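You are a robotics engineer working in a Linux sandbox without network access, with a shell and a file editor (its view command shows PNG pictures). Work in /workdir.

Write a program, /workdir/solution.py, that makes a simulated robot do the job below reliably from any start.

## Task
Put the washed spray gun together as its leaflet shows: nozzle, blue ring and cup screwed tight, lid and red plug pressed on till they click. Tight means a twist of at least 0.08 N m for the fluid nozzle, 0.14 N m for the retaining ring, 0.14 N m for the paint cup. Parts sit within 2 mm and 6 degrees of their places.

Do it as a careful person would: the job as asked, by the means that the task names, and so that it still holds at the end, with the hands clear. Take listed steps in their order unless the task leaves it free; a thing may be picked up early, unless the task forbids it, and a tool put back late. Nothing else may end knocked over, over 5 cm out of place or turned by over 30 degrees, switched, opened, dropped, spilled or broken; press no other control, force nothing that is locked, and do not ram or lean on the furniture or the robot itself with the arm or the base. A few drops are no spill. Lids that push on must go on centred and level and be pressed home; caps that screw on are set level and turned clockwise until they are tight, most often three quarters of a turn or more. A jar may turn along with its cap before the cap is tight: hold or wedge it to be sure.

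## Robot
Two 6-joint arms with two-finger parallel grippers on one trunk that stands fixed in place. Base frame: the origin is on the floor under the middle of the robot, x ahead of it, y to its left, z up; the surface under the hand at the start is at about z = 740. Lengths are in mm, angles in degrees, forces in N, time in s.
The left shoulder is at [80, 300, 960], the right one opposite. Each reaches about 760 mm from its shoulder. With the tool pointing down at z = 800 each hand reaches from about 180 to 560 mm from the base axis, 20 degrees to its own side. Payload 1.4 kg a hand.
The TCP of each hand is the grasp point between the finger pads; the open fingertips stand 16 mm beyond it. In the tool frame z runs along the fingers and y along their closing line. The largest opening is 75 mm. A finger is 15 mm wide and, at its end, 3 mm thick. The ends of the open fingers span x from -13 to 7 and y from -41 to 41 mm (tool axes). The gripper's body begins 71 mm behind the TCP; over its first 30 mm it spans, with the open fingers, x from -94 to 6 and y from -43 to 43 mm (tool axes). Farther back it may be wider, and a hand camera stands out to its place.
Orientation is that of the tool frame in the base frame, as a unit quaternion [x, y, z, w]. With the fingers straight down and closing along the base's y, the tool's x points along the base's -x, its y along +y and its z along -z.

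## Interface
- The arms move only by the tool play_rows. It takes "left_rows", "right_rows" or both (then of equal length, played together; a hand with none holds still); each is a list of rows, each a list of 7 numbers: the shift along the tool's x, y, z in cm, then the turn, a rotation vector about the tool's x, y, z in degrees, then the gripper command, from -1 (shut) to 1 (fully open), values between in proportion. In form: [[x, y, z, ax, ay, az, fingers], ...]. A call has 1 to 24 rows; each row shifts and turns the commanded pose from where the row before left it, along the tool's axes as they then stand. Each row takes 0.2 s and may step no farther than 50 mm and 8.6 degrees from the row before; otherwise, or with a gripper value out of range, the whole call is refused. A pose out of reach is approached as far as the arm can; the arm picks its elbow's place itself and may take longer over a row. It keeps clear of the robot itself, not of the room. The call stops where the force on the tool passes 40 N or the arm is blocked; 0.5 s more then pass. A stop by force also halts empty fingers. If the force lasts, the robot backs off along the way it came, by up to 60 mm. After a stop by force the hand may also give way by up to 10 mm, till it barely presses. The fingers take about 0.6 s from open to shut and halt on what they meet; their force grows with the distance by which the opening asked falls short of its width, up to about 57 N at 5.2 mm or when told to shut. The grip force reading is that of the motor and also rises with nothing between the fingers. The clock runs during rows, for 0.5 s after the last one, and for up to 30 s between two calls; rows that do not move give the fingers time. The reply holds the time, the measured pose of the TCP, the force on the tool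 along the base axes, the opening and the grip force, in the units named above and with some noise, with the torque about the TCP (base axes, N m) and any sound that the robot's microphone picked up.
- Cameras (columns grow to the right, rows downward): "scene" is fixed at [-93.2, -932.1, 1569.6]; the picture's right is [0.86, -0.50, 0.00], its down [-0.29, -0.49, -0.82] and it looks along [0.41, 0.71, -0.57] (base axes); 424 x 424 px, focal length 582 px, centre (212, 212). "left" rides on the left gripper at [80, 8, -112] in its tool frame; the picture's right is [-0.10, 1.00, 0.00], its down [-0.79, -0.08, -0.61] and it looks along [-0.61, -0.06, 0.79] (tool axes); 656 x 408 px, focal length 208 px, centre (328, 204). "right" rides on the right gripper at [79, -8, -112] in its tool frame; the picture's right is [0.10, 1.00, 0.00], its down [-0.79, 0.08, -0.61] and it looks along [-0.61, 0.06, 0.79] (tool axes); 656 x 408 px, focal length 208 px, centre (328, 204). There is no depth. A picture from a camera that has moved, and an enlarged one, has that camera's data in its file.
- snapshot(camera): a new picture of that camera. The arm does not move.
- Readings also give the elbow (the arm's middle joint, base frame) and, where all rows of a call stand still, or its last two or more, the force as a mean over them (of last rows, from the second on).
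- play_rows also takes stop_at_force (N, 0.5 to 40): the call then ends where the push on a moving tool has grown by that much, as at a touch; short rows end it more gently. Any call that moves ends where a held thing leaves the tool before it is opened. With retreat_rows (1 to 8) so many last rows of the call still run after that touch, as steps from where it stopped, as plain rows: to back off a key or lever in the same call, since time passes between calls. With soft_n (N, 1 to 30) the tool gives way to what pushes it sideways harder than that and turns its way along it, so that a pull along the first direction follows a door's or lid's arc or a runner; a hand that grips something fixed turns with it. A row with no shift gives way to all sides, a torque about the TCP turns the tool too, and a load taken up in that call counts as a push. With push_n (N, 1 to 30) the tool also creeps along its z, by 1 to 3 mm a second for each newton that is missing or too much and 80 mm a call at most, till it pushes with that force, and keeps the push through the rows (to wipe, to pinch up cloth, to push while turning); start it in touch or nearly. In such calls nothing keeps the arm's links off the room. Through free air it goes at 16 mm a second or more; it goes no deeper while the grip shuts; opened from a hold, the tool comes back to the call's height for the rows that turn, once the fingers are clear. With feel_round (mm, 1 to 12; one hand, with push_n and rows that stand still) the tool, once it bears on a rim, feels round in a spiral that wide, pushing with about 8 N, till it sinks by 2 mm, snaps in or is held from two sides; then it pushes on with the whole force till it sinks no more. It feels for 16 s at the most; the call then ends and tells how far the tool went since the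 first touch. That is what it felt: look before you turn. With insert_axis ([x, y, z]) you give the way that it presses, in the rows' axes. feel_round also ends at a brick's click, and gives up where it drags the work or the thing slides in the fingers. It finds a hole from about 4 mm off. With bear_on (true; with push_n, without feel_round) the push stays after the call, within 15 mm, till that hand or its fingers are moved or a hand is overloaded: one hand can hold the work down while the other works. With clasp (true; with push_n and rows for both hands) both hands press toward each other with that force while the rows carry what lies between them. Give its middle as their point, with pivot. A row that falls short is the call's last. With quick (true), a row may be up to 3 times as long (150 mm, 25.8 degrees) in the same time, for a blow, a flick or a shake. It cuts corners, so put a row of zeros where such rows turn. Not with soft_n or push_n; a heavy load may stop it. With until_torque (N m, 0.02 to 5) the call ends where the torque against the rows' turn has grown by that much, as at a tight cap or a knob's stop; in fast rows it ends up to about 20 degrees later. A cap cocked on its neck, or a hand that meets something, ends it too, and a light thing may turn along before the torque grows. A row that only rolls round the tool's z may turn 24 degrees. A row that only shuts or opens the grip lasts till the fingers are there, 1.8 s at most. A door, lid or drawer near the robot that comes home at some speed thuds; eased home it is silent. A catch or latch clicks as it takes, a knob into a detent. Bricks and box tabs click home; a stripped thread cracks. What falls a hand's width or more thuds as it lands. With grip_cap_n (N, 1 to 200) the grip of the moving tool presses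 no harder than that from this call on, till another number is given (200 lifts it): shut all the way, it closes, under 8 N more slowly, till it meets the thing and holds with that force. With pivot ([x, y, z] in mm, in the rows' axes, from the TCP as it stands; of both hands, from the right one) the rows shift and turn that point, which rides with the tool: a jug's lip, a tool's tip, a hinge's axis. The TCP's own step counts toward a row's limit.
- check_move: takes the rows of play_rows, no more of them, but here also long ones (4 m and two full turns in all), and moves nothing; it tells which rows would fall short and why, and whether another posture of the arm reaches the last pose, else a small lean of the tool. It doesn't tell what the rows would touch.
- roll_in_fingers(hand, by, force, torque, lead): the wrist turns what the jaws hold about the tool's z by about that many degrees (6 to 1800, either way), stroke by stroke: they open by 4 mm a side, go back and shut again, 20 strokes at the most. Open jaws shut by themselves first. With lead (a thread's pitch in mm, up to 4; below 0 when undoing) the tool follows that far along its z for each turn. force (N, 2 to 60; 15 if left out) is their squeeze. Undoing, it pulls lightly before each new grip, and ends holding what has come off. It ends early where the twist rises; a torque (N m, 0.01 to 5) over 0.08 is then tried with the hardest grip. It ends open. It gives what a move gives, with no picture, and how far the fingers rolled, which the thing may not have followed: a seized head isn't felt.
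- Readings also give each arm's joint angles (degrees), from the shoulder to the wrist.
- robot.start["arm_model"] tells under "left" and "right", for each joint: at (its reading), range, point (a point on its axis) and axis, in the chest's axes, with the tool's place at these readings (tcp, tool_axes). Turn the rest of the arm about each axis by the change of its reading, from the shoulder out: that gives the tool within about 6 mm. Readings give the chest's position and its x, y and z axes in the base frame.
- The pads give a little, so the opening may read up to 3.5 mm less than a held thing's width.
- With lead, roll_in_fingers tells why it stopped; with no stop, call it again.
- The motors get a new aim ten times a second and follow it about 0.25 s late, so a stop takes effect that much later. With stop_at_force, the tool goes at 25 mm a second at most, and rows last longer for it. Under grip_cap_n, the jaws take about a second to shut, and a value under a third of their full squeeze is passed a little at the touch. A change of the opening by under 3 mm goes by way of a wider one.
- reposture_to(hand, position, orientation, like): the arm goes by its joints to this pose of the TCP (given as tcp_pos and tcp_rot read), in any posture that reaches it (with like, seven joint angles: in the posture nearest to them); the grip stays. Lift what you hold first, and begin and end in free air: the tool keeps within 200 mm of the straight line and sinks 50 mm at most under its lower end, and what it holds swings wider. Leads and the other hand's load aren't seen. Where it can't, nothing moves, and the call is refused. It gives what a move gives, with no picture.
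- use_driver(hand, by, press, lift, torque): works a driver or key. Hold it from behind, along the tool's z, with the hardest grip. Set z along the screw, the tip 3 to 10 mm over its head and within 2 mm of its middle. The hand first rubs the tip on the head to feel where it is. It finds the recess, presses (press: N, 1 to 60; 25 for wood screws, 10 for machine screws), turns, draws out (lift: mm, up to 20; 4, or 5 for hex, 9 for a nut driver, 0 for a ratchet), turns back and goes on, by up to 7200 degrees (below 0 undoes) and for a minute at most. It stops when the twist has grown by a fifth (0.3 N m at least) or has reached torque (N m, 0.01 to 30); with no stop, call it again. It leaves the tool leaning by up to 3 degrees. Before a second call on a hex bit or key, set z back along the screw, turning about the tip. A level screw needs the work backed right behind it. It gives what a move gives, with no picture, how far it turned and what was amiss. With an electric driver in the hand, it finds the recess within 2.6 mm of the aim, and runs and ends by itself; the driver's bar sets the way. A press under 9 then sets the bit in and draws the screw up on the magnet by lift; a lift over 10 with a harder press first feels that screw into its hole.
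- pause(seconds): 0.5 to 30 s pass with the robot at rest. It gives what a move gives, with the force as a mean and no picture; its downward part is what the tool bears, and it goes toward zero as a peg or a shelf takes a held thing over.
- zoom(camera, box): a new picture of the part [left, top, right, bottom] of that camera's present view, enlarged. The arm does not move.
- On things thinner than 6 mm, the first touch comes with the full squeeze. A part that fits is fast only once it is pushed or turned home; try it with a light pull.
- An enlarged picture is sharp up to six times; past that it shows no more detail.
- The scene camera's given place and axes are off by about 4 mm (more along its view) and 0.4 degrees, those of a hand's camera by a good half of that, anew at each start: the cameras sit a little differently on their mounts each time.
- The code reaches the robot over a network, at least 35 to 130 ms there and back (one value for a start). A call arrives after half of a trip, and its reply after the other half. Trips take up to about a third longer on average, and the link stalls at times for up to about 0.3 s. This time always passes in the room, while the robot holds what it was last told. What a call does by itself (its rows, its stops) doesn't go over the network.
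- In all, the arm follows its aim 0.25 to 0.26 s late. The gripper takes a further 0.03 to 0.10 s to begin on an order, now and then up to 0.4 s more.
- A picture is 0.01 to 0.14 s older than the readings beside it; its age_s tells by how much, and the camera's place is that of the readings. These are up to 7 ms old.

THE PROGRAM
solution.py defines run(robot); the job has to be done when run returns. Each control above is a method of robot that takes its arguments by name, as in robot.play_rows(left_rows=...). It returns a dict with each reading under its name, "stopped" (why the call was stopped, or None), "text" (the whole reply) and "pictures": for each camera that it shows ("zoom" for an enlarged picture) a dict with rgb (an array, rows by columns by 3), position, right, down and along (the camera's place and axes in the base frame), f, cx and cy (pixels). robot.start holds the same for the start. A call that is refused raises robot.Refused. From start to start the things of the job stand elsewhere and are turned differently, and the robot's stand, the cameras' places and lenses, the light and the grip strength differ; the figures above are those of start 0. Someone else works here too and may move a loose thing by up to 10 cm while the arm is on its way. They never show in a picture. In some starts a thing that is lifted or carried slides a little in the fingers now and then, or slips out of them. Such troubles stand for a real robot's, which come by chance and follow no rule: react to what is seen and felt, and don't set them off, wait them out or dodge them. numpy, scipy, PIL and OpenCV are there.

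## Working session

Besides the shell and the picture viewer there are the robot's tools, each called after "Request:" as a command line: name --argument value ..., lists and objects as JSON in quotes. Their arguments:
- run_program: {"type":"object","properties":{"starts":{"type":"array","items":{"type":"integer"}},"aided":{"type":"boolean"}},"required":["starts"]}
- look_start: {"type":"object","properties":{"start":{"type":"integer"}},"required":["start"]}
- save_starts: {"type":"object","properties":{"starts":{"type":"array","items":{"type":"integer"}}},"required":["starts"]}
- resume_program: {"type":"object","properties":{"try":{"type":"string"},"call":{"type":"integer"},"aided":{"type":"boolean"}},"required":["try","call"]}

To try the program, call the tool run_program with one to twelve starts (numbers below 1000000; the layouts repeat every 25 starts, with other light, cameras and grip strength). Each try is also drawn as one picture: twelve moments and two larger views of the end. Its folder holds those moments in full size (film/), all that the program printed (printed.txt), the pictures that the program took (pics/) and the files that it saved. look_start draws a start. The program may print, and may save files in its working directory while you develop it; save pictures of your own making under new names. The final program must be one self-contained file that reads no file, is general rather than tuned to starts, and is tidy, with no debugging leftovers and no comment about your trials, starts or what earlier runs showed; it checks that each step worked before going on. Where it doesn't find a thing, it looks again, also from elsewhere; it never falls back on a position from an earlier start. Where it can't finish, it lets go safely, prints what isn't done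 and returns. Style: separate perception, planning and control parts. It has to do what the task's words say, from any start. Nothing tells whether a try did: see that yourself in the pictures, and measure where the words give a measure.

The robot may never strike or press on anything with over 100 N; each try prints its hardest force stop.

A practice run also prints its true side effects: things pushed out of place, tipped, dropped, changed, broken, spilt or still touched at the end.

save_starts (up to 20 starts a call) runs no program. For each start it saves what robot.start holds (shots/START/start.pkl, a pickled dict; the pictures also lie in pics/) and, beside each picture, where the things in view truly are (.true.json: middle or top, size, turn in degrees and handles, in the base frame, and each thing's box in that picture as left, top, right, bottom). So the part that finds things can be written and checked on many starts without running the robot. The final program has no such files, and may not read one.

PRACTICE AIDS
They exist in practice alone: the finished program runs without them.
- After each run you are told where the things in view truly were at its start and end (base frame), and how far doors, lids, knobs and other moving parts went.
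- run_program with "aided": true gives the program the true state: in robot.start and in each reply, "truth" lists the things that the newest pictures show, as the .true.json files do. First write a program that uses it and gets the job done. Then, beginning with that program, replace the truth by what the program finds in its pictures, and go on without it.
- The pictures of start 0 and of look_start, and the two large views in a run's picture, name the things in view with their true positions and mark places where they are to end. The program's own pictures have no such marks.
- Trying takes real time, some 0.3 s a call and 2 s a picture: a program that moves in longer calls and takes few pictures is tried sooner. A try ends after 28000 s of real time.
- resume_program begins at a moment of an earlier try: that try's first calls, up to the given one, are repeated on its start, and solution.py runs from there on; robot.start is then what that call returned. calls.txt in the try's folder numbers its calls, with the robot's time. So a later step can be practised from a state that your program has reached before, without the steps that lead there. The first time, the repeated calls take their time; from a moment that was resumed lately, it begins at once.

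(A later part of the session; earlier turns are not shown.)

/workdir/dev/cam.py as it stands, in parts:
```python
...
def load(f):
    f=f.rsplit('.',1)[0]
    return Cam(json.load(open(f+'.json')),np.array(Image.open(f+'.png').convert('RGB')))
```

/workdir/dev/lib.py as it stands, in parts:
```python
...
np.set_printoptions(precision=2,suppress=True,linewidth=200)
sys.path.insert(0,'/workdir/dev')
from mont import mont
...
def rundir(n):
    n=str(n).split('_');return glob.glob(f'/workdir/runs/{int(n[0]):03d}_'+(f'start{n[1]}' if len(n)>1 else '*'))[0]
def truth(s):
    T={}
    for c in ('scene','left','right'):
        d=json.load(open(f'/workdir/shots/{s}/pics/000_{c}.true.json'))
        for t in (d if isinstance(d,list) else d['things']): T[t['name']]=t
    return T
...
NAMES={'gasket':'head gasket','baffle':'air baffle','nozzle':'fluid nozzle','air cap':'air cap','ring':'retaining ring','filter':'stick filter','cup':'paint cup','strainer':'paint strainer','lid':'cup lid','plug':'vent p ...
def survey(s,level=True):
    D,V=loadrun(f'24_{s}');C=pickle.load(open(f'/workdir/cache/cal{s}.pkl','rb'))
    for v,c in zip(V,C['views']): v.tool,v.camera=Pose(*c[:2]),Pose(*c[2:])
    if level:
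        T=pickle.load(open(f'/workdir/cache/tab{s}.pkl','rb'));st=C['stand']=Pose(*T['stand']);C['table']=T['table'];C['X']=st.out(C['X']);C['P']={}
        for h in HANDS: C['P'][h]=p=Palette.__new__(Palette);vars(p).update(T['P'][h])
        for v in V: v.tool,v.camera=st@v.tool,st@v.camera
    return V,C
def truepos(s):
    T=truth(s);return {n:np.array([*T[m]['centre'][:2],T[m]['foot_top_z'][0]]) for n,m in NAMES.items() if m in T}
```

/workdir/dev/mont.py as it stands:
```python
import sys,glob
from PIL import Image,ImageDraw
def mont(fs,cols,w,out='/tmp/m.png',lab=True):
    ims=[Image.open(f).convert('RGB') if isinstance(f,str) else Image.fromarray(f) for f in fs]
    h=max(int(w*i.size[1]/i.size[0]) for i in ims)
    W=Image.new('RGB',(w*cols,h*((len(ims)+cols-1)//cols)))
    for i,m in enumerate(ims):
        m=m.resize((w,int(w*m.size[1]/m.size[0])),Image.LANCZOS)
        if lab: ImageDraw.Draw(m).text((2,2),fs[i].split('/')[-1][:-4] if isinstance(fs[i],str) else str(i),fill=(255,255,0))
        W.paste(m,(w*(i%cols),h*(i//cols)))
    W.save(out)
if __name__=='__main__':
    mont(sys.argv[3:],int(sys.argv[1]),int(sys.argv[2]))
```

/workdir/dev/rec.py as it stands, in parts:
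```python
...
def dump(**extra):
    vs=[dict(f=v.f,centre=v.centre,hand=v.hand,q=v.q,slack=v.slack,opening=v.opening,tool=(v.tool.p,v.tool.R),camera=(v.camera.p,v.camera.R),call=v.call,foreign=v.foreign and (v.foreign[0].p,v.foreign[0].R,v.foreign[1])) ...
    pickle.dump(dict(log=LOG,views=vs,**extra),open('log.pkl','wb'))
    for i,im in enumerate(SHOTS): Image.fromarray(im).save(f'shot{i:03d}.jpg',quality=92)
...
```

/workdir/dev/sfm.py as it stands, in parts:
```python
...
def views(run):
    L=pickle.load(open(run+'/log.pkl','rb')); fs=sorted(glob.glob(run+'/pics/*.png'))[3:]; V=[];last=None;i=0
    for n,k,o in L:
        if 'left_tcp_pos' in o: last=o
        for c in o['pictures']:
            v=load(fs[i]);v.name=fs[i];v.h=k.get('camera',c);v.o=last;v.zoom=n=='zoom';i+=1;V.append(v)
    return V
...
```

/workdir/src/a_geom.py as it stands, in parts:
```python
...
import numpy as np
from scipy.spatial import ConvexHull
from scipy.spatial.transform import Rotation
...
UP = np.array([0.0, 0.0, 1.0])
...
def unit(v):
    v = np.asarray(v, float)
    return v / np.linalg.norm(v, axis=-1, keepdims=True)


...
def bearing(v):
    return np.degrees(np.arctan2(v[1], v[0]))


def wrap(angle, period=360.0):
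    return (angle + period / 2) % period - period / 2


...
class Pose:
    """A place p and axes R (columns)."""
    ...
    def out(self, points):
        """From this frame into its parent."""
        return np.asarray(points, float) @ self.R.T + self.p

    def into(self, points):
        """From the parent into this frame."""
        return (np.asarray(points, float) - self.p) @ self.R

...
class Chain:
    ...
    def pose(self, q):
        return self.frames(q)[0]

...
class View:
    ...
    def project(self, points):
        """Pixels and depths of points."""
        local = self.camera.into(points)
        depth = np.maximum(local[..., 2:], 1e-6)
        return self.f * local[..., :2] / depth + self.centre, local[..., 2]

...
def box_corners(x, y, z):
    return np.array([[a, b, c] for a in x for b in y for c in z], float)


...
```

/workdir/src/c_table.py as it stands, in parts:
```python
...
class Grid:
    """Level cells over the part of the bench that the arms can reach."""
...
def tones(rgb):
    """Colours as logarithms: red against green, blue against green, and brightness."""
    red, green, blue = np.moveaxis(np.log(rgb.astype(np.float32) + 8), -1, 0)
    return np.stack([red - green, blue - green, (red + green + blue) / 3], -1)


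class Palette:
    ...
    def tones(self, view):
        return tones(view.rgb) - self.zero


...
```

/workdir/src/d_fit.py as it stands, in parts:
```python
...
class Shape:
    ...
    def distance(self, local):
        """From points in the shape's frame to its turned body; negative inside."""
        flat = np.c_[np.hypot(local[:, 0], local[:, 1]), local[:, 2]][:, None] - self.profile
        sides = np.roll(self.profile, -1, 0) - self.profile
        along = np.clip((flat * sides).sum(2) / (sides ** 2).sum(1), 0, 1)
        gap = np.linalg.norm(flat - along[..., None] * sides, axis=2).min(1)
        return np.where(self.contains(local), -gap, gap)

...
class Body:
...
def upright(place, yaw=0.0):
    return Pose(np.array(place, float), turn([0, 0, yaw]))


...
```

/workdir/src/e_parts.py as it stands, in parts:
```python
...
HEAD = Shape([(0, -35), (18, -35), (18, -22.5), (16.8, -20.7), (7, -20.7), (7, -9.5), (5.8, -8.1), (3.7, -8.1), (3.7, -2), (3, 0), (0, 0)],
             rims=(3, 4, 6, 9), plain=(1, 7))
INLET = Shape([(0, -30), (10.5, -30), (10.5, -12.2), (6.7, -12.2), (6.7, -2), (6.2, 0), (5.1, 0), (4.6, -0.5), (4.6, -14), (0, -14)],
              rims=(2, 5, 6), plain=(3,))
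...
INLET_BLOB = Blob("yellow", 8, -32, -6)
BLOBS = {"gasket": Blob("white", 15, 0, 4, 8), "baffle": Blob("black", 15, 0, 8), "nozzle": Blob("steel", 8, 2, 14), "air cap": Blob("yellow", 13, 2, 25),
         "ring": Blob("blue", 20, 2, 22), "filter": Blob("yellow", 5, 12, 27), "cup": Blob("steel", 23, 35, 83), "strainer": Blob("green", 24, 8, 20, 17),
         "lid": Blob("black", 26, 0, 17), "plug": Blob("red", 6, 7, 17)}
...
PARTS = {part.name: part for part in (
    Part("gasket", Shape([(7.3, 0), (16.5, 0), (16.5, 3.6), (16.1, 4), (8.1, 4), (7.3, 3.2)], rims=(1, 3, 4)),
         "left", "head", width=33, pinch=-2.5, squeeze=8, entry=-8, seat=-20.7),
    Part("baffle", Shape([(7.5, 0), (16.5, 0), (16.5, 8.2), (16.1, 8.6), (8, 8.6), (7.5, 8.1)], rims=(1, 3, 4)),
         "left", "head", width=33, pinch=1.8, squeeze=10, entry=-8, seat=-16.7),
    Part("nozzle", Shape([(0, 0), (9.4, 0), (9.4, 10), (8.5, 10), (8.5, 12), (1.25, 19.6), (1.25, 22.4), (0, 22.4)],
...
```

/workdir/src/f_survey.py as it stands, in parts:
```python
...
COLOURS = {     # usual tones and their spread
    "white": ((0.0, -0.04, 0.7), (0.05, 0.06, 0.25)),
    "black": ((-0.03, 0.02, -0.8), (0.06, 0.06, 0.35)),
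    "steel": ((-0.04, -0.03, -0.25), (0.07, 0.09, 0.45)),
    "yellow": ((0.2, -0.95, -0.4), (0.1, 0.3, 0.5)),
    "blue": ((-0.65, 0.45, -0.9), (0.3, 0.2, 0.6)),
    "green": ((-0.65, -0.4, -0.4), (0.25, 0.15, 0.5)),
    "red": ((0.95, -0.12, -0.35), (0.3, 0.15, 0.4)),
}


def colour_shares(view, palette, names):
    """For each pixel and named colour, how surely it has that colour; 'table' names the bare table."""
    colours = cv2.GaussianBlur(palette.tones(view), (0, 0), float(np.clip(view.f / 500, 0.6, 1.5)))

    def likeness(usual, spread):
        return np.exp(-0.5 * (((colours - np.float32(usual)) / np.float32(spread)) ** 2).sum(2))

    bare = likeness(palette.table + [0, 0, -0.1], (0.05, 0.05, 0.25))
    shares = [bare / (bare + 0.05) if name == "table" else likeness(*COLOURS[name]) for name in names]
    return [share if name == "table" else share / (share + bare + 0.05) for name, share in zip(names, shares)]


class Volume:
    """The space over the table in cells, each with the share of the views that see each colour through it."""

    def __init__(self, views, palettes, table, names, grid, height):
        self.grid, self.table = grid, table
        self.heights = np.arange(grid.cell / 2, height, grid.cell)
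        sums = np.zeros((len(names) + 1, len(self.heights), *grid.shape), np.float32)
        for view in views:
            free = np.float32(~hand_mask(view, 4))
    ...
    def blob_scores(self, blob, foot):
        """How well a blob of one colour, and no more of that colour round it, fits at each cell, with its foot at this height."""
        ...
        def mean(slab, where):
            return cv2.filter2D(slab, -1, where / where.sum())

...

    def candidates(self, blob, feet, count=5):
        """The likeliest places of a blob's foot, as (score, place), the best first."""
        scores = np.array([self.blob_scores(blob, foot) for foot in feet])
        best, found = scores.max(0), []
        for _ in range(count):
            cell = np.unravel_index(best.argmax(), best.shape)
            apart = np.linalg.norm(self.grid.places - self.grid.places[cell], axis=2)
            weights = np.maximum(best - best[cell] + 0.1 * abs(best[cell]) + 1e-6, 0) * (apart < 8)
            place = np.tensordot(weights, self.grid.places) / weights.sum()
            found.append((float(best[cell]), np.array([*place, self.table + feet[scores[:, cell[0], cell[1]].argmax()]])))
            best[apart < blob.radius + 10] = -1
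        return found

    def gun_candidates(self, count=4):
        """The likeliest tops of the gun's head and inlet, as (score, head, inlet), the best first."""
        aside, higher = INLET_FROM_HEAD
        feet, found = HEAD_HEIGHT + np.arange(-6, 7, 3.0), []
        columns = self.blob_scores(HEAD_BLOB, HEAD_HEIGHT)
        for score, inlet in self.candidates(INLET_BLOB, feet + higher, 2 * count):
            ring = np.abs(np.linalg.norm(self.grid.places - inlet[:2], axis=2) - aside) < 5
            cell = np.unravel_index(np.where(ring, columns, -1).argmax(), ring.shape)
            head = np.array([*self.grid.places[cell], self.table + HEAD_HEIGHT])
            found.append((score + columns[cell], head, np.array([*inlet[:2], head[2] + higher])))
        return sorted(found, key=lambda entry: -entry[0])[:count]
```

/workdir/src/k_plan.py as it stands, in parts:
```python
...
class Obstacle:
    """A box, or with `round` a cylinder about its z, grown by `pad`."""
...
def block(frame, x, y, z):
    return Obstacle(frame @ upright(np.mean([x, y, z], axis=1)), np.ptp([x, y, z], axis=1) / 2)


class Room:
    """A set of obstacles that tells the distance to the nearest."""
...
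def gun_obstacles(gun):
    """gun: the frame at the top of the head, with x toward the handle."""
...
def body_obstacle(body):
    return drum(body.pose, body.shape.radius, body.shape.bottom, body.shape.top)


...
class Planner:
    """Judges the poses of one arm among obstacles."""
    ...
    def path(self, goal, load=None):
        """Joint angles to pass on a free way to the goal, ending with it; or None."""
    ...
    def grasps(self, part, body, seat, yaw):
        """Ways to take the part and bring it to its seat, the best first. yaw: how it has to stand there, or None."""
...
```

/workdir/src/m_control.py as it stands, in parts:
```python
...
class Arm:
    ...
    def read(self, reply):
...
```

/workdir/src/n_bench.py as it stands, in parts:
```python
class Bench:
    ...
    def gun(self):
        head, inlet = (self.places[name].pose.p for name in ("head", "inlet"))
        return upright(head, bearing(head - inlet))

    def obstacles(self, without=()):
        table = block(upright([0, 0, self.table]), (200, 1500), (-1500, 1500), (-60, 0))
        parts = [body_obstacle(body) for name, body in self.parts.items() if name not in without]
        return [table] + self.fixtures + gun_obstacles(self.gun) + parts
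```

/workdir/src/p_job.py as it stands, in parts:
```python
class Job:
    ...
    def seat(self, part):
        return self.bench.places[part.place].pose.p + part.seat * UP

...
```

```bash
cd /workdir && python3 - <<'EOF'
s=open('src/f_survey.py').read()
a=s.index('def colour_shares');b=s.index('class Volume')
s=s[:a]+'''def colour_shares(view, palette, names):
    """For each named colour and each pixel, how surely it has that colour; 'table' names the bare table."""
    colours = cv2.GaussianBlur(palette.tones(view), (0, 0), float(np.clip(view.f / 500, 0.6, 1.5)))

    def likeness(usual, spread):
        return np.exp(-0.5 * (((colours - np.float32(usual)) / np.float32(spread)) ** 2).sum(2))

    bare, wood = likeness(palette.table + [0, 0, -0.1], (0.05, 0.05, 0.25)), likeness(*WOOD)
    likes = [None if name == "table" else likeness(*COLOURS[name]) for name in names]
    return [bare / (bare + 0.05) if like is None else like / (like + bare + wood + 0.05) for like in likes]


'''+s[b:]
s=s.replace('''    "red": ((0.95, -0.12, -0.35), (0.3, 0.15, 0.4)),
}
''','''    "red": ((0.95, -0.12, -0.35), (0.3, 0.15, 0.4)),
}
WOOD = ((0.18, -0.3, -0.05), (0.08, 0.12, 0.35))
''')
s=s.replace('''    def candidates(self, blob, feet, count=5):
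        """The likeliest places of a blob's foot, as (score, place), the best first."""
        scores = np.array([self.blob_scores(blob, foot) for foot in feet])
        best, found = scores.max(0), []
''','''    def candidates(self, blob, feet, taken=False, count=4):
        """The likeliest places of a blob's foot, as (score, place), the best first. taken: cells that something else explains."""
        scores = np.array([self.blob_scores(blob, foot) for foot in feet])
        best, found = scores.max(0) - 0.3 * taken, []
''')
s=s.replace("self.candidates(INLET_BLOB, feet + higher, 2 * count)","self.candidates(INLET_BLOB, feet + higher, count=2 * count)")
s+='''
    def covered(self, obstacles, margin):
        """The cells within the margin of these obstacles, just over the table."""
        points = np.dstack([self.grid.places, np.full(self.grid.shape, self.table + 10)]).reshape(-1, 3)
        return Room(obstacles).distance(points).reshape(self.grid.shape) < margin

    def guesses(self, parts, gun):
        """For each part, the places where it may stand, the likeliest first."""
        taken, found = self.covered(gun_obstacles(gun), 10), {}
        for part in sorted(parts, key=lambda p: (p.blob.colour == "steel", -p.blob.radius)):
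            found[part.name] = [place for _, place in self.candidates(part.blob, np.array([part.holder, 0.0]), taken)]
            taken = taken | (np.linalg.norm(self.grid.places - found[part.name][0][:2], axis=2) < part.shape.radius + 3)
        return found

    def clutter(self, explained):
        """Boxes round whatever else hides the table from all sides."""
        hidden = (self.shares["table"] < 0.15) & (self.seen > 0.5)
        footprint = cv2.morphologyEx(np.uint8(hidden[1] & ~explained), cv2.MORPH_OPEN, np.ones((3, 3), np.uint8))
        count, labels = cv2.connectedComponents(footprint)
        boxes = []
        for cells in (labels == n for n in range(1, count)):
            middle, size, yaw = cv2.minAreaRect(np.float32(self.grid.places[cells]))
            standing = np.cumprod(hidden[:, cells].mean(1) > 0.5).sum()
            if 20 <= cells.sum() and np.prod(size) < 2 * cells.sum() * self.grid.cell ** 2:
                half = np.array(size) / 2 + 2
                boxes.append(block(upright([*middle, self.table], yaw), (-half[0], half[0]), (-half[1], half[1]), (0, min(standing * self.grid.cell, 30))))
        return boxes


def find_boards(points, table):
    """Slabs round the flat things, such as leaflets, on which many of these points lie."""
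    points, boards = points[points[:, 2] > table + 10], []
    chance = np.random.default_rng(0)
    while len(points) > 60:
        trios = points[chance.integers(len(points), size=(300, 3))]
        normals = unit(np.cross(trios[:, 1] - trios[:, 0], trios[:, 2] - trios[:, 0]) + 1e-9)
        near = np.abs(normals @ points.T - (normals * trios[:, 0]).sum(1)[:, None]) < 3
        on = near[near.sum(1).argmax()]
        on &= np.sort(np.linalg.norm(points[:, None] - points[on], axis=2), axis=1)[:, min(4, on.sum() - 1)] < 50
        if on.sum() < 40:
            break
        middle = points[on].mean(0)
        normal = np.linalg.svd(points[on] - middle, full_matrices=False)[2][2]
        level = unit(np.cross(UP, normal))
        frame = Pose(middle, np.array([level, np.cross(normal, level), normal]).T)
        local = frame.into(points[on])
        low, high = local.min(0) - [15, 30, 2], local.max(0) + [15, 30, 2]
        boards.append(block(frame, *zip(low, high)))
        points = points[Room(boards[-1:]).distance(points) > 10]
    return boards
'''
open('src/f_survey.py','w').write(s)
s=open('src/b_calib.py').read()
s+='''

def firm_points(views, sightings, points, misses):
    """The points whose places the sightings fix to a few millimetres."""
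    index = sightings[:, 1].astype(int)
    offsets = points[index] - np.array([view.camera.p for view in views])[sightings[:, 0].astype(int)]
    rays, weights = unit(offsets), (misses < 1) * (views[0].f / 0.3) ** 2 / (offsets ** 2).sum(1)
    information = np.zeros((len(points), 3, 3))
    np.add.at(information, index, (np.eye(3) - rays[:, :, None] * rays[:, None]) * weights[:, None, None])
    return points[(np.linalg.eigvalsh(information)[:, 0] > 3.0 ** -2) & (np.bincount(index, misses > 1) < 0.2 * np.bincount(index))]
'''
open('src/b_calib.py','w').write(s)
EOF
cat > /tmp/t.py <<'EOF'
import sys;sys.path.insert(0,'/workdir/dev')
from lib import *
AL=pickle.load(open('cache/align.pkl','rb'));ims=[]
for n,p in PARTS.items(): p.blob=BLOBS[n];p.holder={'gasket':16,'filter':11,'cup':8,'plug':6}.get(n,0)
for s in map(int,sys.argv[2:]):
    V,C=survey(s);T=truepos(s);al=Pose(*AL[s]);t=time.time()
    vol=Volume(V,C['P'],C['table'],list(COLOURS)+['table'],Grid(3),190);line=''
    _,h,i=vol.gun_candidates()[0];gun=upright(h,bearing(h-i))
    G=vol.guesses(PARTS.values(),gun)
    for n,c in G.items():
        e=[p-al.out(T[n]) for p in c];k=np.argmin([np.hypot(*x[:2]) for x in e])
        if k or np.hypot(*e[0][:2])>6 or abs(e[0][2])>1: line+='%s#%d %s %s| '%(n,k,e[k].round(),al.into(c[0]).round())
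    B=find_boards(firm_points(V,C['S'],C['X'],C['r']),C['table'])
    own=[body_obstacle(Body(PARTS[n].shape,upright(c[0]))) for n,c in G.items() if c[0][2]<C['table']+3]
    K=vol.clutter(vol.covered(own,8)|vol.covered(B,30)|vol.covered(gun_obstacles(gun),12))
    print(s,line,len(B),[np.round(b.half).tolist() for b in B],[int(k.half[2]*2) for k in K],flush=True)
    im=np.repeat(np.uint8(vol.shares['table'][1]*255)[...,None],3,2);im=cv2.resize(im,None,fx=3,fy=3)
    for o,col in [(o,(255,0,0)) for o in K]+[(o,(0,0,255)) for o in B]+[(o,(0,200,0)) for o in own+gun_obstacles(gun)]:
        c=o.pose.out(box_corners(*[(-a,a) for a in o.half]));cv2.polylines(im,[cv2.convexHull(np.int32((c[:,:2]-vol.grid.origin)[:,::-1]+1))],True,col,2)
    ims.append(im[::-1,::-1])
mont(ims,3,560,sys.argv[1])
EOF
export OMP_NUM_THREADS=1; python3 /tmp/t.py /tmp/m.png 0 1 2 3 4 5 > /tmp/a.txt & python3 /tmp/t.py /tmp/n.png 6 7 8 9 10 11 > /tmp/b.txt; wait; cat /tmp/a.txt /tmp/b.txt; python3 -c "
from PIL import Image;import numpy as np
Image.fromarray(np.vstack([np.array(Image.open(f)) for f in ('/tmp/m.png','/tmp/n.png')])).save('/tmp/m.png')"
```

```text
0 cup#0 [13. -4.  0.] [ 548. -294.  748.]| nozzle#1 [4. 1. 0.] [696. 428. 740.]|  2 [[222.0, 178.0, 5.0], [183.0, 154.0, 5.0]] [30, 21, 18, 30, 18, 30, 21, 18, 18, 24, 21, 30, 30]
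1 lid#0 [ 3. -6.  0.] [ 363. -341.  740.]| baffle#1 [1. 1. 0.] [477. 435. 740.]| cup#2 [12. -3.  0.] [805. 480. 748.]|  2 [[487.0, 178.0, 6.0], [85.0, 156.0, 5.0]] [30, 9, 12, 18, 18, 30, 18, 30, 18, 18, 24, 30, 27, 30]
2 baffle#1 [0. 4. 0.] [480. 435. 740.]| cup#0 [13.  0.  0.] [ 548. -289.  748.]|  2 [[218.0, 179.0, 5.0], [193.0, 175.0, 5.0]] [30, 6, 12, 18, 18, 18, 30, 30, 18, 18, 18, 21, 21, 30]
3 cup#0 [14. -1.  0.] [ 549. -290.  748.]| nozzle#1 [-1.  1.  0.] [692. 425. 740.]|  2 [[228.0, 180.0, 5.0], [186.0, 170.0, 5.0]] [30, 9, 18, 18, 30, 18, 30, 21, 18, 18, 21, 21, 30]
4 cup#3 [16. -3.  0.] [803. 338. 740.]|  2 [[226.0, 179.0, 5.0], [194.0, 171.0, 5.0]] [30, 18, 18, 30, 18, 30, 18, 18, 24, 21, 21, 30]
5 baffle#1 [2. 3. 0.] [479. 434. 740.]| cup#0 [11. -1.  0.] [ 546. -291.  748.]|  2 [[220.0, 175.0, 5.0], [194.0, 173.0, 5.0]] [30, 9, 12, 18, 18, 18, 30, 30, 21, 18, 18, 21, 21, 30]
6 cup#0 [12. -2.  0.] [ 547. -292.  748.]|  2 [[218.0, 179.0, 5.0], [194.0, 173.0, 5.0]] [30, 9, 18, 18, 18, 30, 30, 15, 18, 18, 21, 21, 30]
7 cup#0 [15. -2.  0.] [ 550. -293.  748.]| nozzle#1 [-0.  2.  0.] [691. 429. 740.]|  2 [[226.0, 179.0, 5.0], [188.0, 175.0, 5.0]] [30, 9, 21, 18, 30, 18, 30, 18, 18, 18, 21, 21, 30]
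8 cup#0 [16.  1.  0.] [ 551. -289.  748.]| nozzle#1 [1. 1. 0.] [693. 426. 740.]|  2 [[224.0, 178.0, 5.0], [197.0, 174.0, 5.0]] [30, 9, 21, 18, 30, 18, 30, 18, 18, 21, 21, 21, 30]
9 cup#0 [13. -2.  0.] [ 548. -292.  748.]| nozzle#1 [-0. -1.  0.] [691. 424. 740.]|  2 [[218.0, 178.0, 5.0], [193.0, 170.0, 5.0]] [30, 18, 18, 18, 30, 30, 18, 18, 21, 21, 21, 30]
10 cup#0 [9. 2. 0.] [ 544. -288.  748.]|  2 [[220.0, 178.0, 5.0], [201.0, 174.0, 5.0]] [30, 18, 18, 18, 30, 30, 18, 15, 18, 21, 21, 30]
11 cup#0 [13. -1.  0.] [ 548. -291.  748.]|  2 [[231.0, 178.0, 5.0], [207.0, 172.0, 5.0]] [30, 6, 18, 18, 30, 18, 30, 18, 18, 18, 21, 21, 30]
```

View /tmp/m.png

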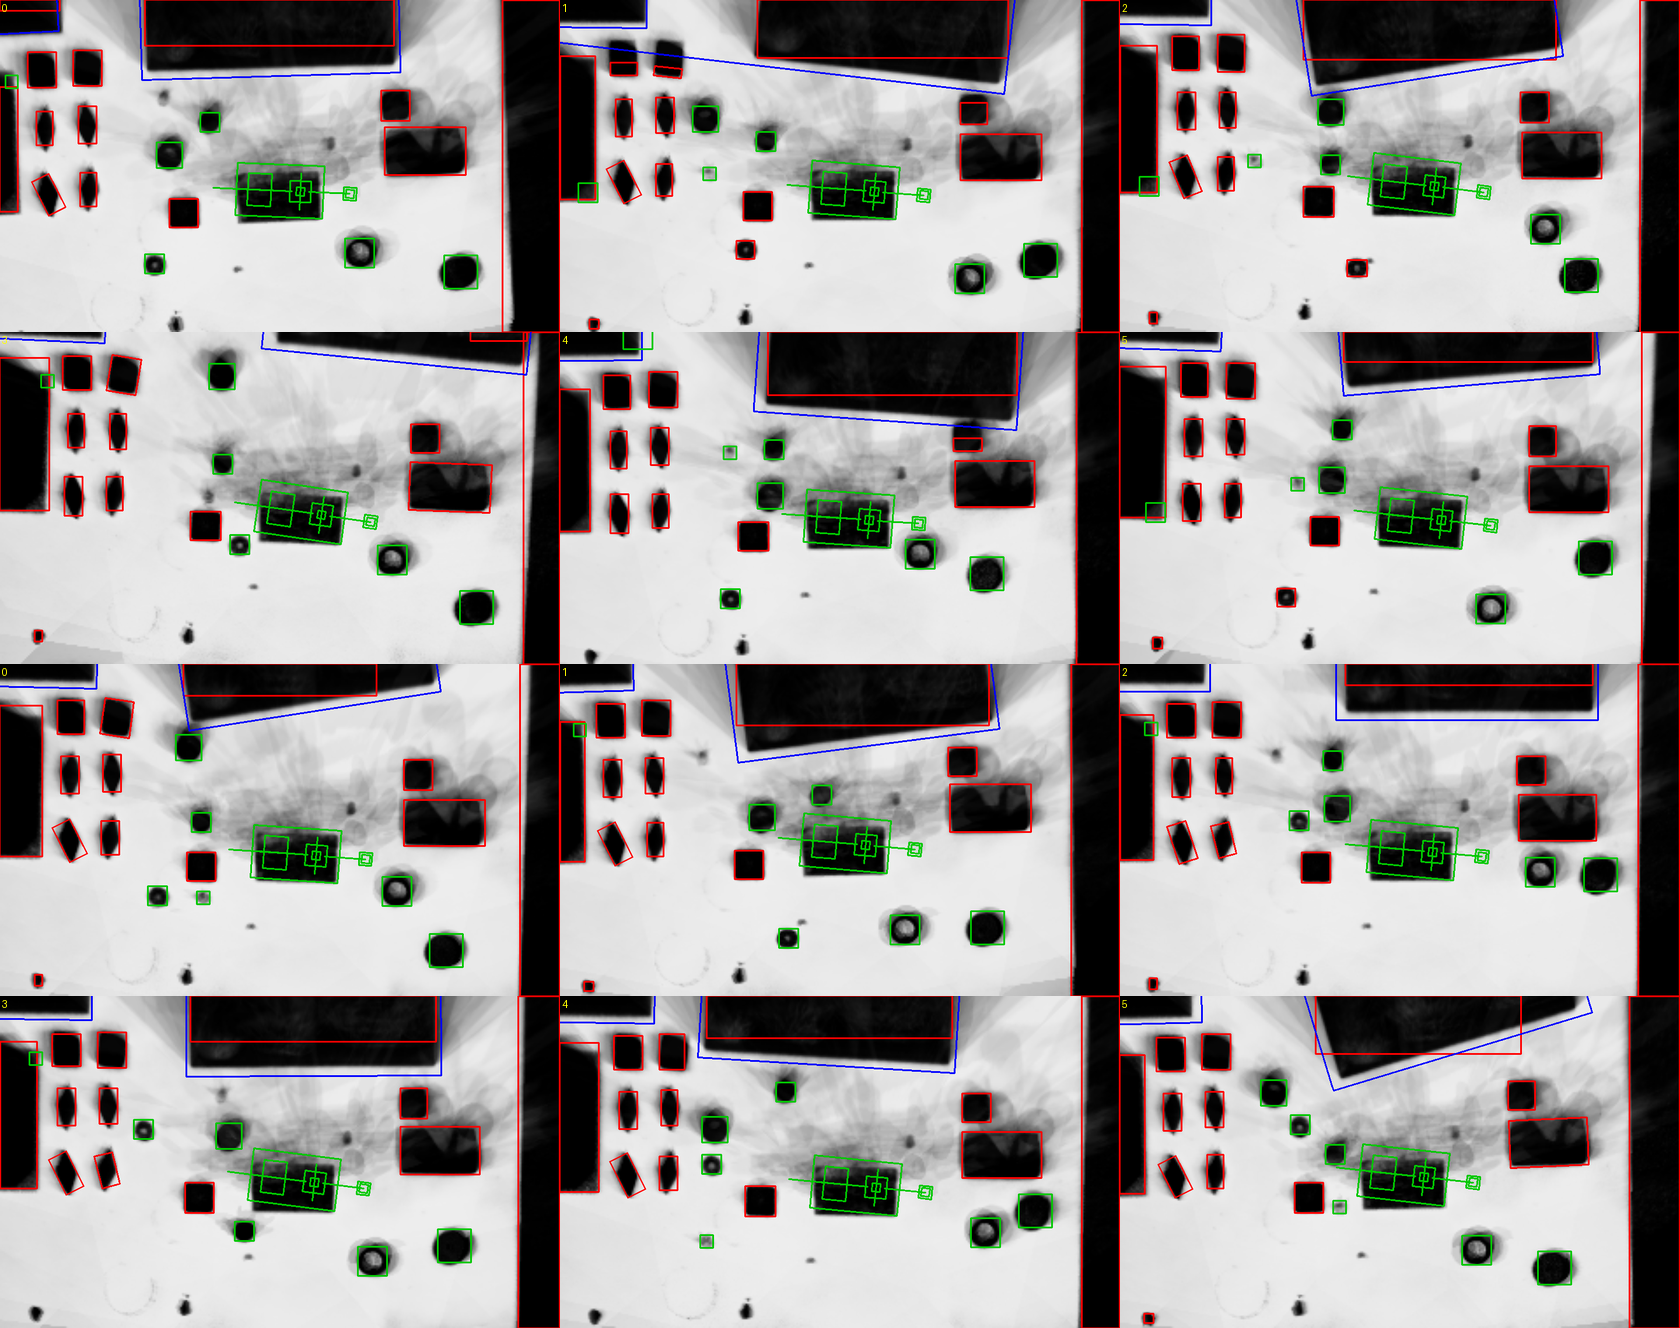

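```bash
cd /workdir && python3 - <<'EOF'
s=open('src/f_survey.py').read()
s=s.replace('''        taken, found = self.covered(gun_obstacles(gun), 10), {}
''','''        large = cv2.dilate(cv2.erode(np.uint8(self.hidden()[1]), np.ones((27, 27), np.uint8)), np.ones((35, 35), np.uint8)) > 0
        taken, found = large | self.covered(gun_obstacles(gun), 5), {}
''')
s=s.replace('''        hidden = (self.shares["table"] < 0.15) & (self.seen > 0.5)
''','''        hidden = self.hidden()
''')
s=s.replace('''    def covered(self, obstacles, margin):''','''    def hidden(self):
        """The cells through which hardly any view sees the bare table."""
        return (self.shares["table"] < 0.15) & (self.seen > 0.5)

    def covered(self, obstacles, margin):''')
s=s.replace('''        on &= np.sort(np.linalg.norm(points[:, None] - points[on], axis=2), axis=1)[:, min(4, on.sum() - 1)] < 50
''','''        groups = connected_components(np.linalg.norm(points[on, None] - points[on], axis=2) < 70)[1]
        on[on] = groups == np.bincount(groups).argmax()
''')
s=s.replace('if on.sum() < 40:','if on.sum() < 25:').replace('while len(points) > 60:','while len(points) > 25:')
open('src/f_survey.py','w').write(s)
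s=open('src/a_geom.py').read()
s=s.replace("from scipy.spatial import ConvexHull","from scipy.sparse.csgraph import connected_components\nfrom scipy.spatial import ConvexHull")
open('src/a_geom.py','w').write(s)
EOF
cat > /tmp/t.py <<'EOF'
import sys;sys.path.insert(0,'/workdir/dev')
from lib import *
AL=pickle.load(open('cache/align.pkl','rb'));ims=[]
for n,p in PARTS.items(): p.blob=BLOBS[n];p.holder={'gasket':16,'filter':11,'cup':8,'plug':6}.get(n,0)
for s in map(int,sys.argv[2:]):
    V,C=survey(s);T=truepos(s);al=Pose(*AL[s]);t=time.time()
    vol=Volume(V,C['P'],C['table'],list(COLOURS)+['table'],Grid(3),190);line=''
    _,h,i=vol.gun_candidates()[0];gun=upright(h,bearing(h-i))
    G=vol.guesses(PARTS.values(),gun)
    for n,c in G.items():
        e=[p-al.out(T[n]) for p in c];k=np.argmin([np.hypot(*x[:2]) for x in e])
        if k or np.hypot(*e[0][:2])>(17 if n=='cup' else 7) or abs(e[0][2])>1: line+='%s#%d %s %s| '%(n,k,e[k].round(),al.into(c[0]).round())
    B=find_boards(firm_points(V,C['S'],C['X'],C['r']),C['table'])
    own=[body_obstacle(Body(PARTS[n].shape,upright(c[0]))) for n,c in G.items() if c[0][2]<C['table']+3]
    K=vol.clutter(vol.covered(own,8)|vol.covered(B,30)|vol.covered(gun_obstacles(gun),12))
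    print(s,line,[np.round(b.half).tolist() for b in B],flush=True)
    pickle.dump([(o.pose.p,o.pose.R,o.half) for o in B+K],open(f'cache/obs{s}.pkl','wb'))
EOF
export OMP_NUM_THREADS=1; python3 /tmp/t.py /tmp/m.png 0 1 2 3 4 5 > /tmp/a.txt & python3 /tmp/t.py /tmp/n.png 6 7 8 9 10 11 > /tmp/b.txt; wait; cat /tmp/a.txt /tmp/b.txt
cat > dev/feas.py <<'EOF'
import sys;sys.path.insert(0,'/workdir/dev')
from lib import *
AL=pickle.load(open('/workdir/cache/align.pkl','rb'))
PARTS['lid'].seat=66.3;PARTS['plug'].seat=82.4
for s in map(int,sys.argv[1:]):
    C=pickle.load(open(f'/workdir/cache/cal{s}.pkl','rb'));TB=pickle.load(open(f'/workdir/cache/tab{s}.pkl','rb'));T=truepos(s);TT=truth(s);al=Pose(*AL[s])
    class R: start=pickle.load(open(rundir(f'24_{s}')+'/mark_surveyed.pkl','rb'))['start']
    J=Job(R);b=J.bench;b.table=TB['table']
    for h,a in J.arms.items(): a.model.params=C['params'][h];a.model.stand=Pose(*TB['stand'])
    b.places={'head':Body(HEAD,al@upright([475,-60,921])),'inlet':Body(INLET,al@upright([475,-145,868.5]))}
    for n in PARTS: b.parts[n]=Body(PARTS[n].shape,al@upright(T[n],TT[NAMES[n]]['yaw']+30*(n=='nozzle')))
    b.fixtures=[Obstacle(Pose(p,r),h) for p,r,h in pickle.load(open(f'/workdir/cache/obs{s}.pkl','rb'))]
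    for o in b.fixtures:
        for n,h in (('gasket',8),('filter',22),('plug',12)):
            if Room([o]).distance(b.parts[n].pose.p[None])[0]<0: o.half=np.r_[o.half[:2],h/2];o.pose.p[2]=b.table+h/2
    line='';t=time.time()
    for n,part in PARTS.items():
        g=Planner(J.arms[part.hand],b.obstacles([n])).grasps(part,b.parts[n],J.seat(part),bearing(b.gun.R[:,0]) if n=='air cap' else None)
        line+=' %s '%n[:4]+('%d:%d/%d/%d[%d]'%(len(g),g[0].take,g[0].lean,g[0].put,np.ptp(g[0].span)) if g else 'NONE')
        b.parts[n]=Body(part.shape,upright(J.seat(part)))
    print(s,line,round(time.time()-t),flush=True)
EOF
python3 dev/feas.py 0 1 2 3 4 5 > /tmp/a.txt & python3 dev/feas.py 6 7 8 9 10 11 > /tmp/b.txt; wait; cat /tmp/a.txt /tmp/b.txt
```

```text
0 nozzle#1 [4. 1. 0.] [696. 428. 740.]|  [[222.0, 178.0, 5.0], [183.0, 167.0, 5.0]]
1 cup#2 [12. -3.  0.] [805. 480. 748.]|  [[225.0, 178.0, 5.0], [188.0, 172.0, 5.0]]
2  [[230.0, 178.0, 5.0], [193.0, 175.0, 5.0]]
3  [[228.0, 180.0, 5.0], [186.0, 170.0, 5.0]]
4 cup#2 [16. -3.  0.] [803. 338. 740.]|  [[226.0, 179.0, 5.0], [194.0, 171.0, 5.0]]
5  [[220.0, 175.0, 5.0], [194.0, 173.0, 5.0]]
6  [[218.0, 179.0, 5.0], [194.0, 173.0, 5.0]]
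7 nozzle#1 [-0.  2.  0.] [691. 429. 740.]|  [[226.0, 179.0, 5.0], [188.0, 175.0, 5.0]]
8  [[224.0, 178.0, 5.0], [216.0, 174.0, 5.0]]
9  [[218.0, 178.0, 5.0], [200.0, 171.0, 5.0]]
10  [[220.0, 178.0, 5.0], [204.0, 174.0, 5.0]]
11  [[231.0, 178.0, 5.0], [207.0, 175.0, 5.0]]
0  gask 71:-30/30/-40[120] baff 94:-17/30/-40[120] nozz 11:16/30/-35[110] air  44:-49/30/-36[100] ring 62:-13/30/-40[120] filt 23:0/35/33[120] cup 137:4/30/23[140] stra 97:27/30/23[140] lid 120:-1/30/23[140] plug 70:10/30/23[140] 10
1  gask 64:-32/30/-41[100] baff 75:-24/30/-41[80] nozz 10:6/35/-41[100] air  45:-29/30/-39[80] ring 59:-7/30/-41[100] filt 23:-2/35/30[120] cup 136:0/30/20[140] stra 134:16/30/20[140] lid 121:-7/30/20[140] plug 76:7/30/20[140] 15
2  gask 64:-32/30/-41[80] baff 80:-39/30/-41[80] nozz 9:0/35/-41[100] air  7:-91/40/-60[100] ring 36:-18/35/-41[100] filt 21:-2/35/29[120] cup 136:0/30/19[140] stra 125:8/30/19[140] lid 121:-1/30/19[140] plug 71:6/30/19[140] 10
3  gask 55:-23/35/-42[80] baff 26:-32/35/-42[80] nozz 6:-31/40/-42[100] air  29:-71/35/-33[80] ring 1:-16/50/-42[120] filt 22:-4/35/28[120] cup 137:-1/30/18[140] stra 43:17/40/18[140] lid 123:-6/30/18[140] plug 66:5/30/18[140] 9
4  gask 64:-31/30/-40[100] baff 79:-22/30/-35[90] nozz 7:-43/35/-40[100] air  28:-19/30/-46[80] ring 1:-91/45/-40[120] filt 21:-1/35/31[120] cup 137:1/30/21[140] stra 22:4/45/21[140] lid 130:8/30/21[140] plug NONE 9
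5  gask 64:-33/30/-42[80] baff 63:-20/30/-42[80] nozz 11:-28/40/-42[100] air  27:-39/35/-30[80] ring 31:-50/35/-42[100] filt 23:-4/35/28[120] cup 136:0/30/18[140] stra 141:28/30/18[140] lid 120:-5/30/18[140] plug 77:5/30/18[140] 10
6  gask 64:-33/30/-42[80] baff 75:-15/30/-42[80] nozz 15:0/35/-42[100] air  29:-29/30/-43[59] ring 38:-13/35/-42[100] filt 22:-3/35/29[120] cup 136:0/30/19[140] stra 37:25/40/19[140] lid 119:3/25/19[140] plug 70:6/30/19[140] 11
7  gask 64:-30/30/-39[100] baff 81:-38/30/-39[80] nozz 6:-25/35/-39[100] air  10:-77/35/-49[100] ring 15:-59/40/-39[120] filt 23:0/35/31[120] cup 137:2/30/21[140] stra 118:33/30/21[140] lid 112:10/30/21[140] plug 54:8/30/21[120] 12
8  gask 64:-32/30/-41[80] baff 60:-15/30/-41[80] nozz 6:-25/35/-41[100] air  30:-38/35/-30[100] ring 29:-71/35/-41[100] filt 23:-2/35/30[120] cup 136:1/30/20[140] stra 97:-11/30/20[140] lid 120:-6/30/20[140] plug 71:7/30/20[140] 10
9  gask 64:-32/30/-41[80] baff 64:-7/30/-41[80] nozz 5:-31/35/-41[100] air  44:-55/35/-36[100] ring 28:-83/35/-41[100] filt 22:-2/35/30[120] cup 137:0/30/20[140] stra 135:26/30/20[140] lid 124:0/30/20[140] plug 71:7/30/20[140] 9
10  gask 65:-33/30/-42[80] baff 67:-10/30/-42[80] nozz 15:-39/35/-42[100] air  16:-50/35/-14[100] ring 51:-9/35/-42[100] filt 22:-3/35/34[110] cup 136:0/30/19[140] stra 126:7/30/19[140] lid 120:-5/30/19[140] plug 75:6/30/19[140] 9
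11  gask 64:-30/30/-39[100] baff 48:-14/30/-39[80] nozz 4:-29/45/-39[120] air  3:-2/25/-37[40] ring 53:-8/30/-39[100] filt 23:0/35/31[120] cup 137:2/30/21[140] stra 116:28/30/21[140] lid 108:7/30/21[140] plug 52:9/30/21[120] 9
```

```bash
cd /workdir && cat > /tmp/t.py <<'EOF'
import sys;sys.path.insert(0,'/workdir/dev')
from lib import *
AL=pickle.load(open('cache/align.pkl','rb'))
# rectified views of the gun in its own plane and from above
ims=[]
for s,idx in ((3,(4,16,14,5)),(6,(4,16,14,5))):
    V,C=survey(s);al=Pose(*AL[s]);gun=al@upright([475,-60,921],90)
    for i in idx[:3]:
        v=V[i];x,z=np.meshgrid(np.arange(190,-110,-.4),np.arange(15,-190,-.4))
        px,_=v.project(gun.out(np.dstack([x,0*x,z])));im=cv2.remap(v.rgb,px.astype(np.float32),None,cv2.INTER_CUBIC)
        im=np.uint8(np.clip(im*1.5,0,255))
        d=Room(gun_obstacles(gun)).distance(gun.out(np.dstack([x,0*x,z]).reshape(-1,3))).reshape(x.shape);im[abs(d)<.3]=(255,0,255)
        im[(abs(wrap(x,50))<.2)|(abs(wrap(z,50))<.2)]=(255,255,0)
        ims.append(im)
mont(ims,3,560)
EOF
python3 /tmp/t.py
```

```text
(no output)
```

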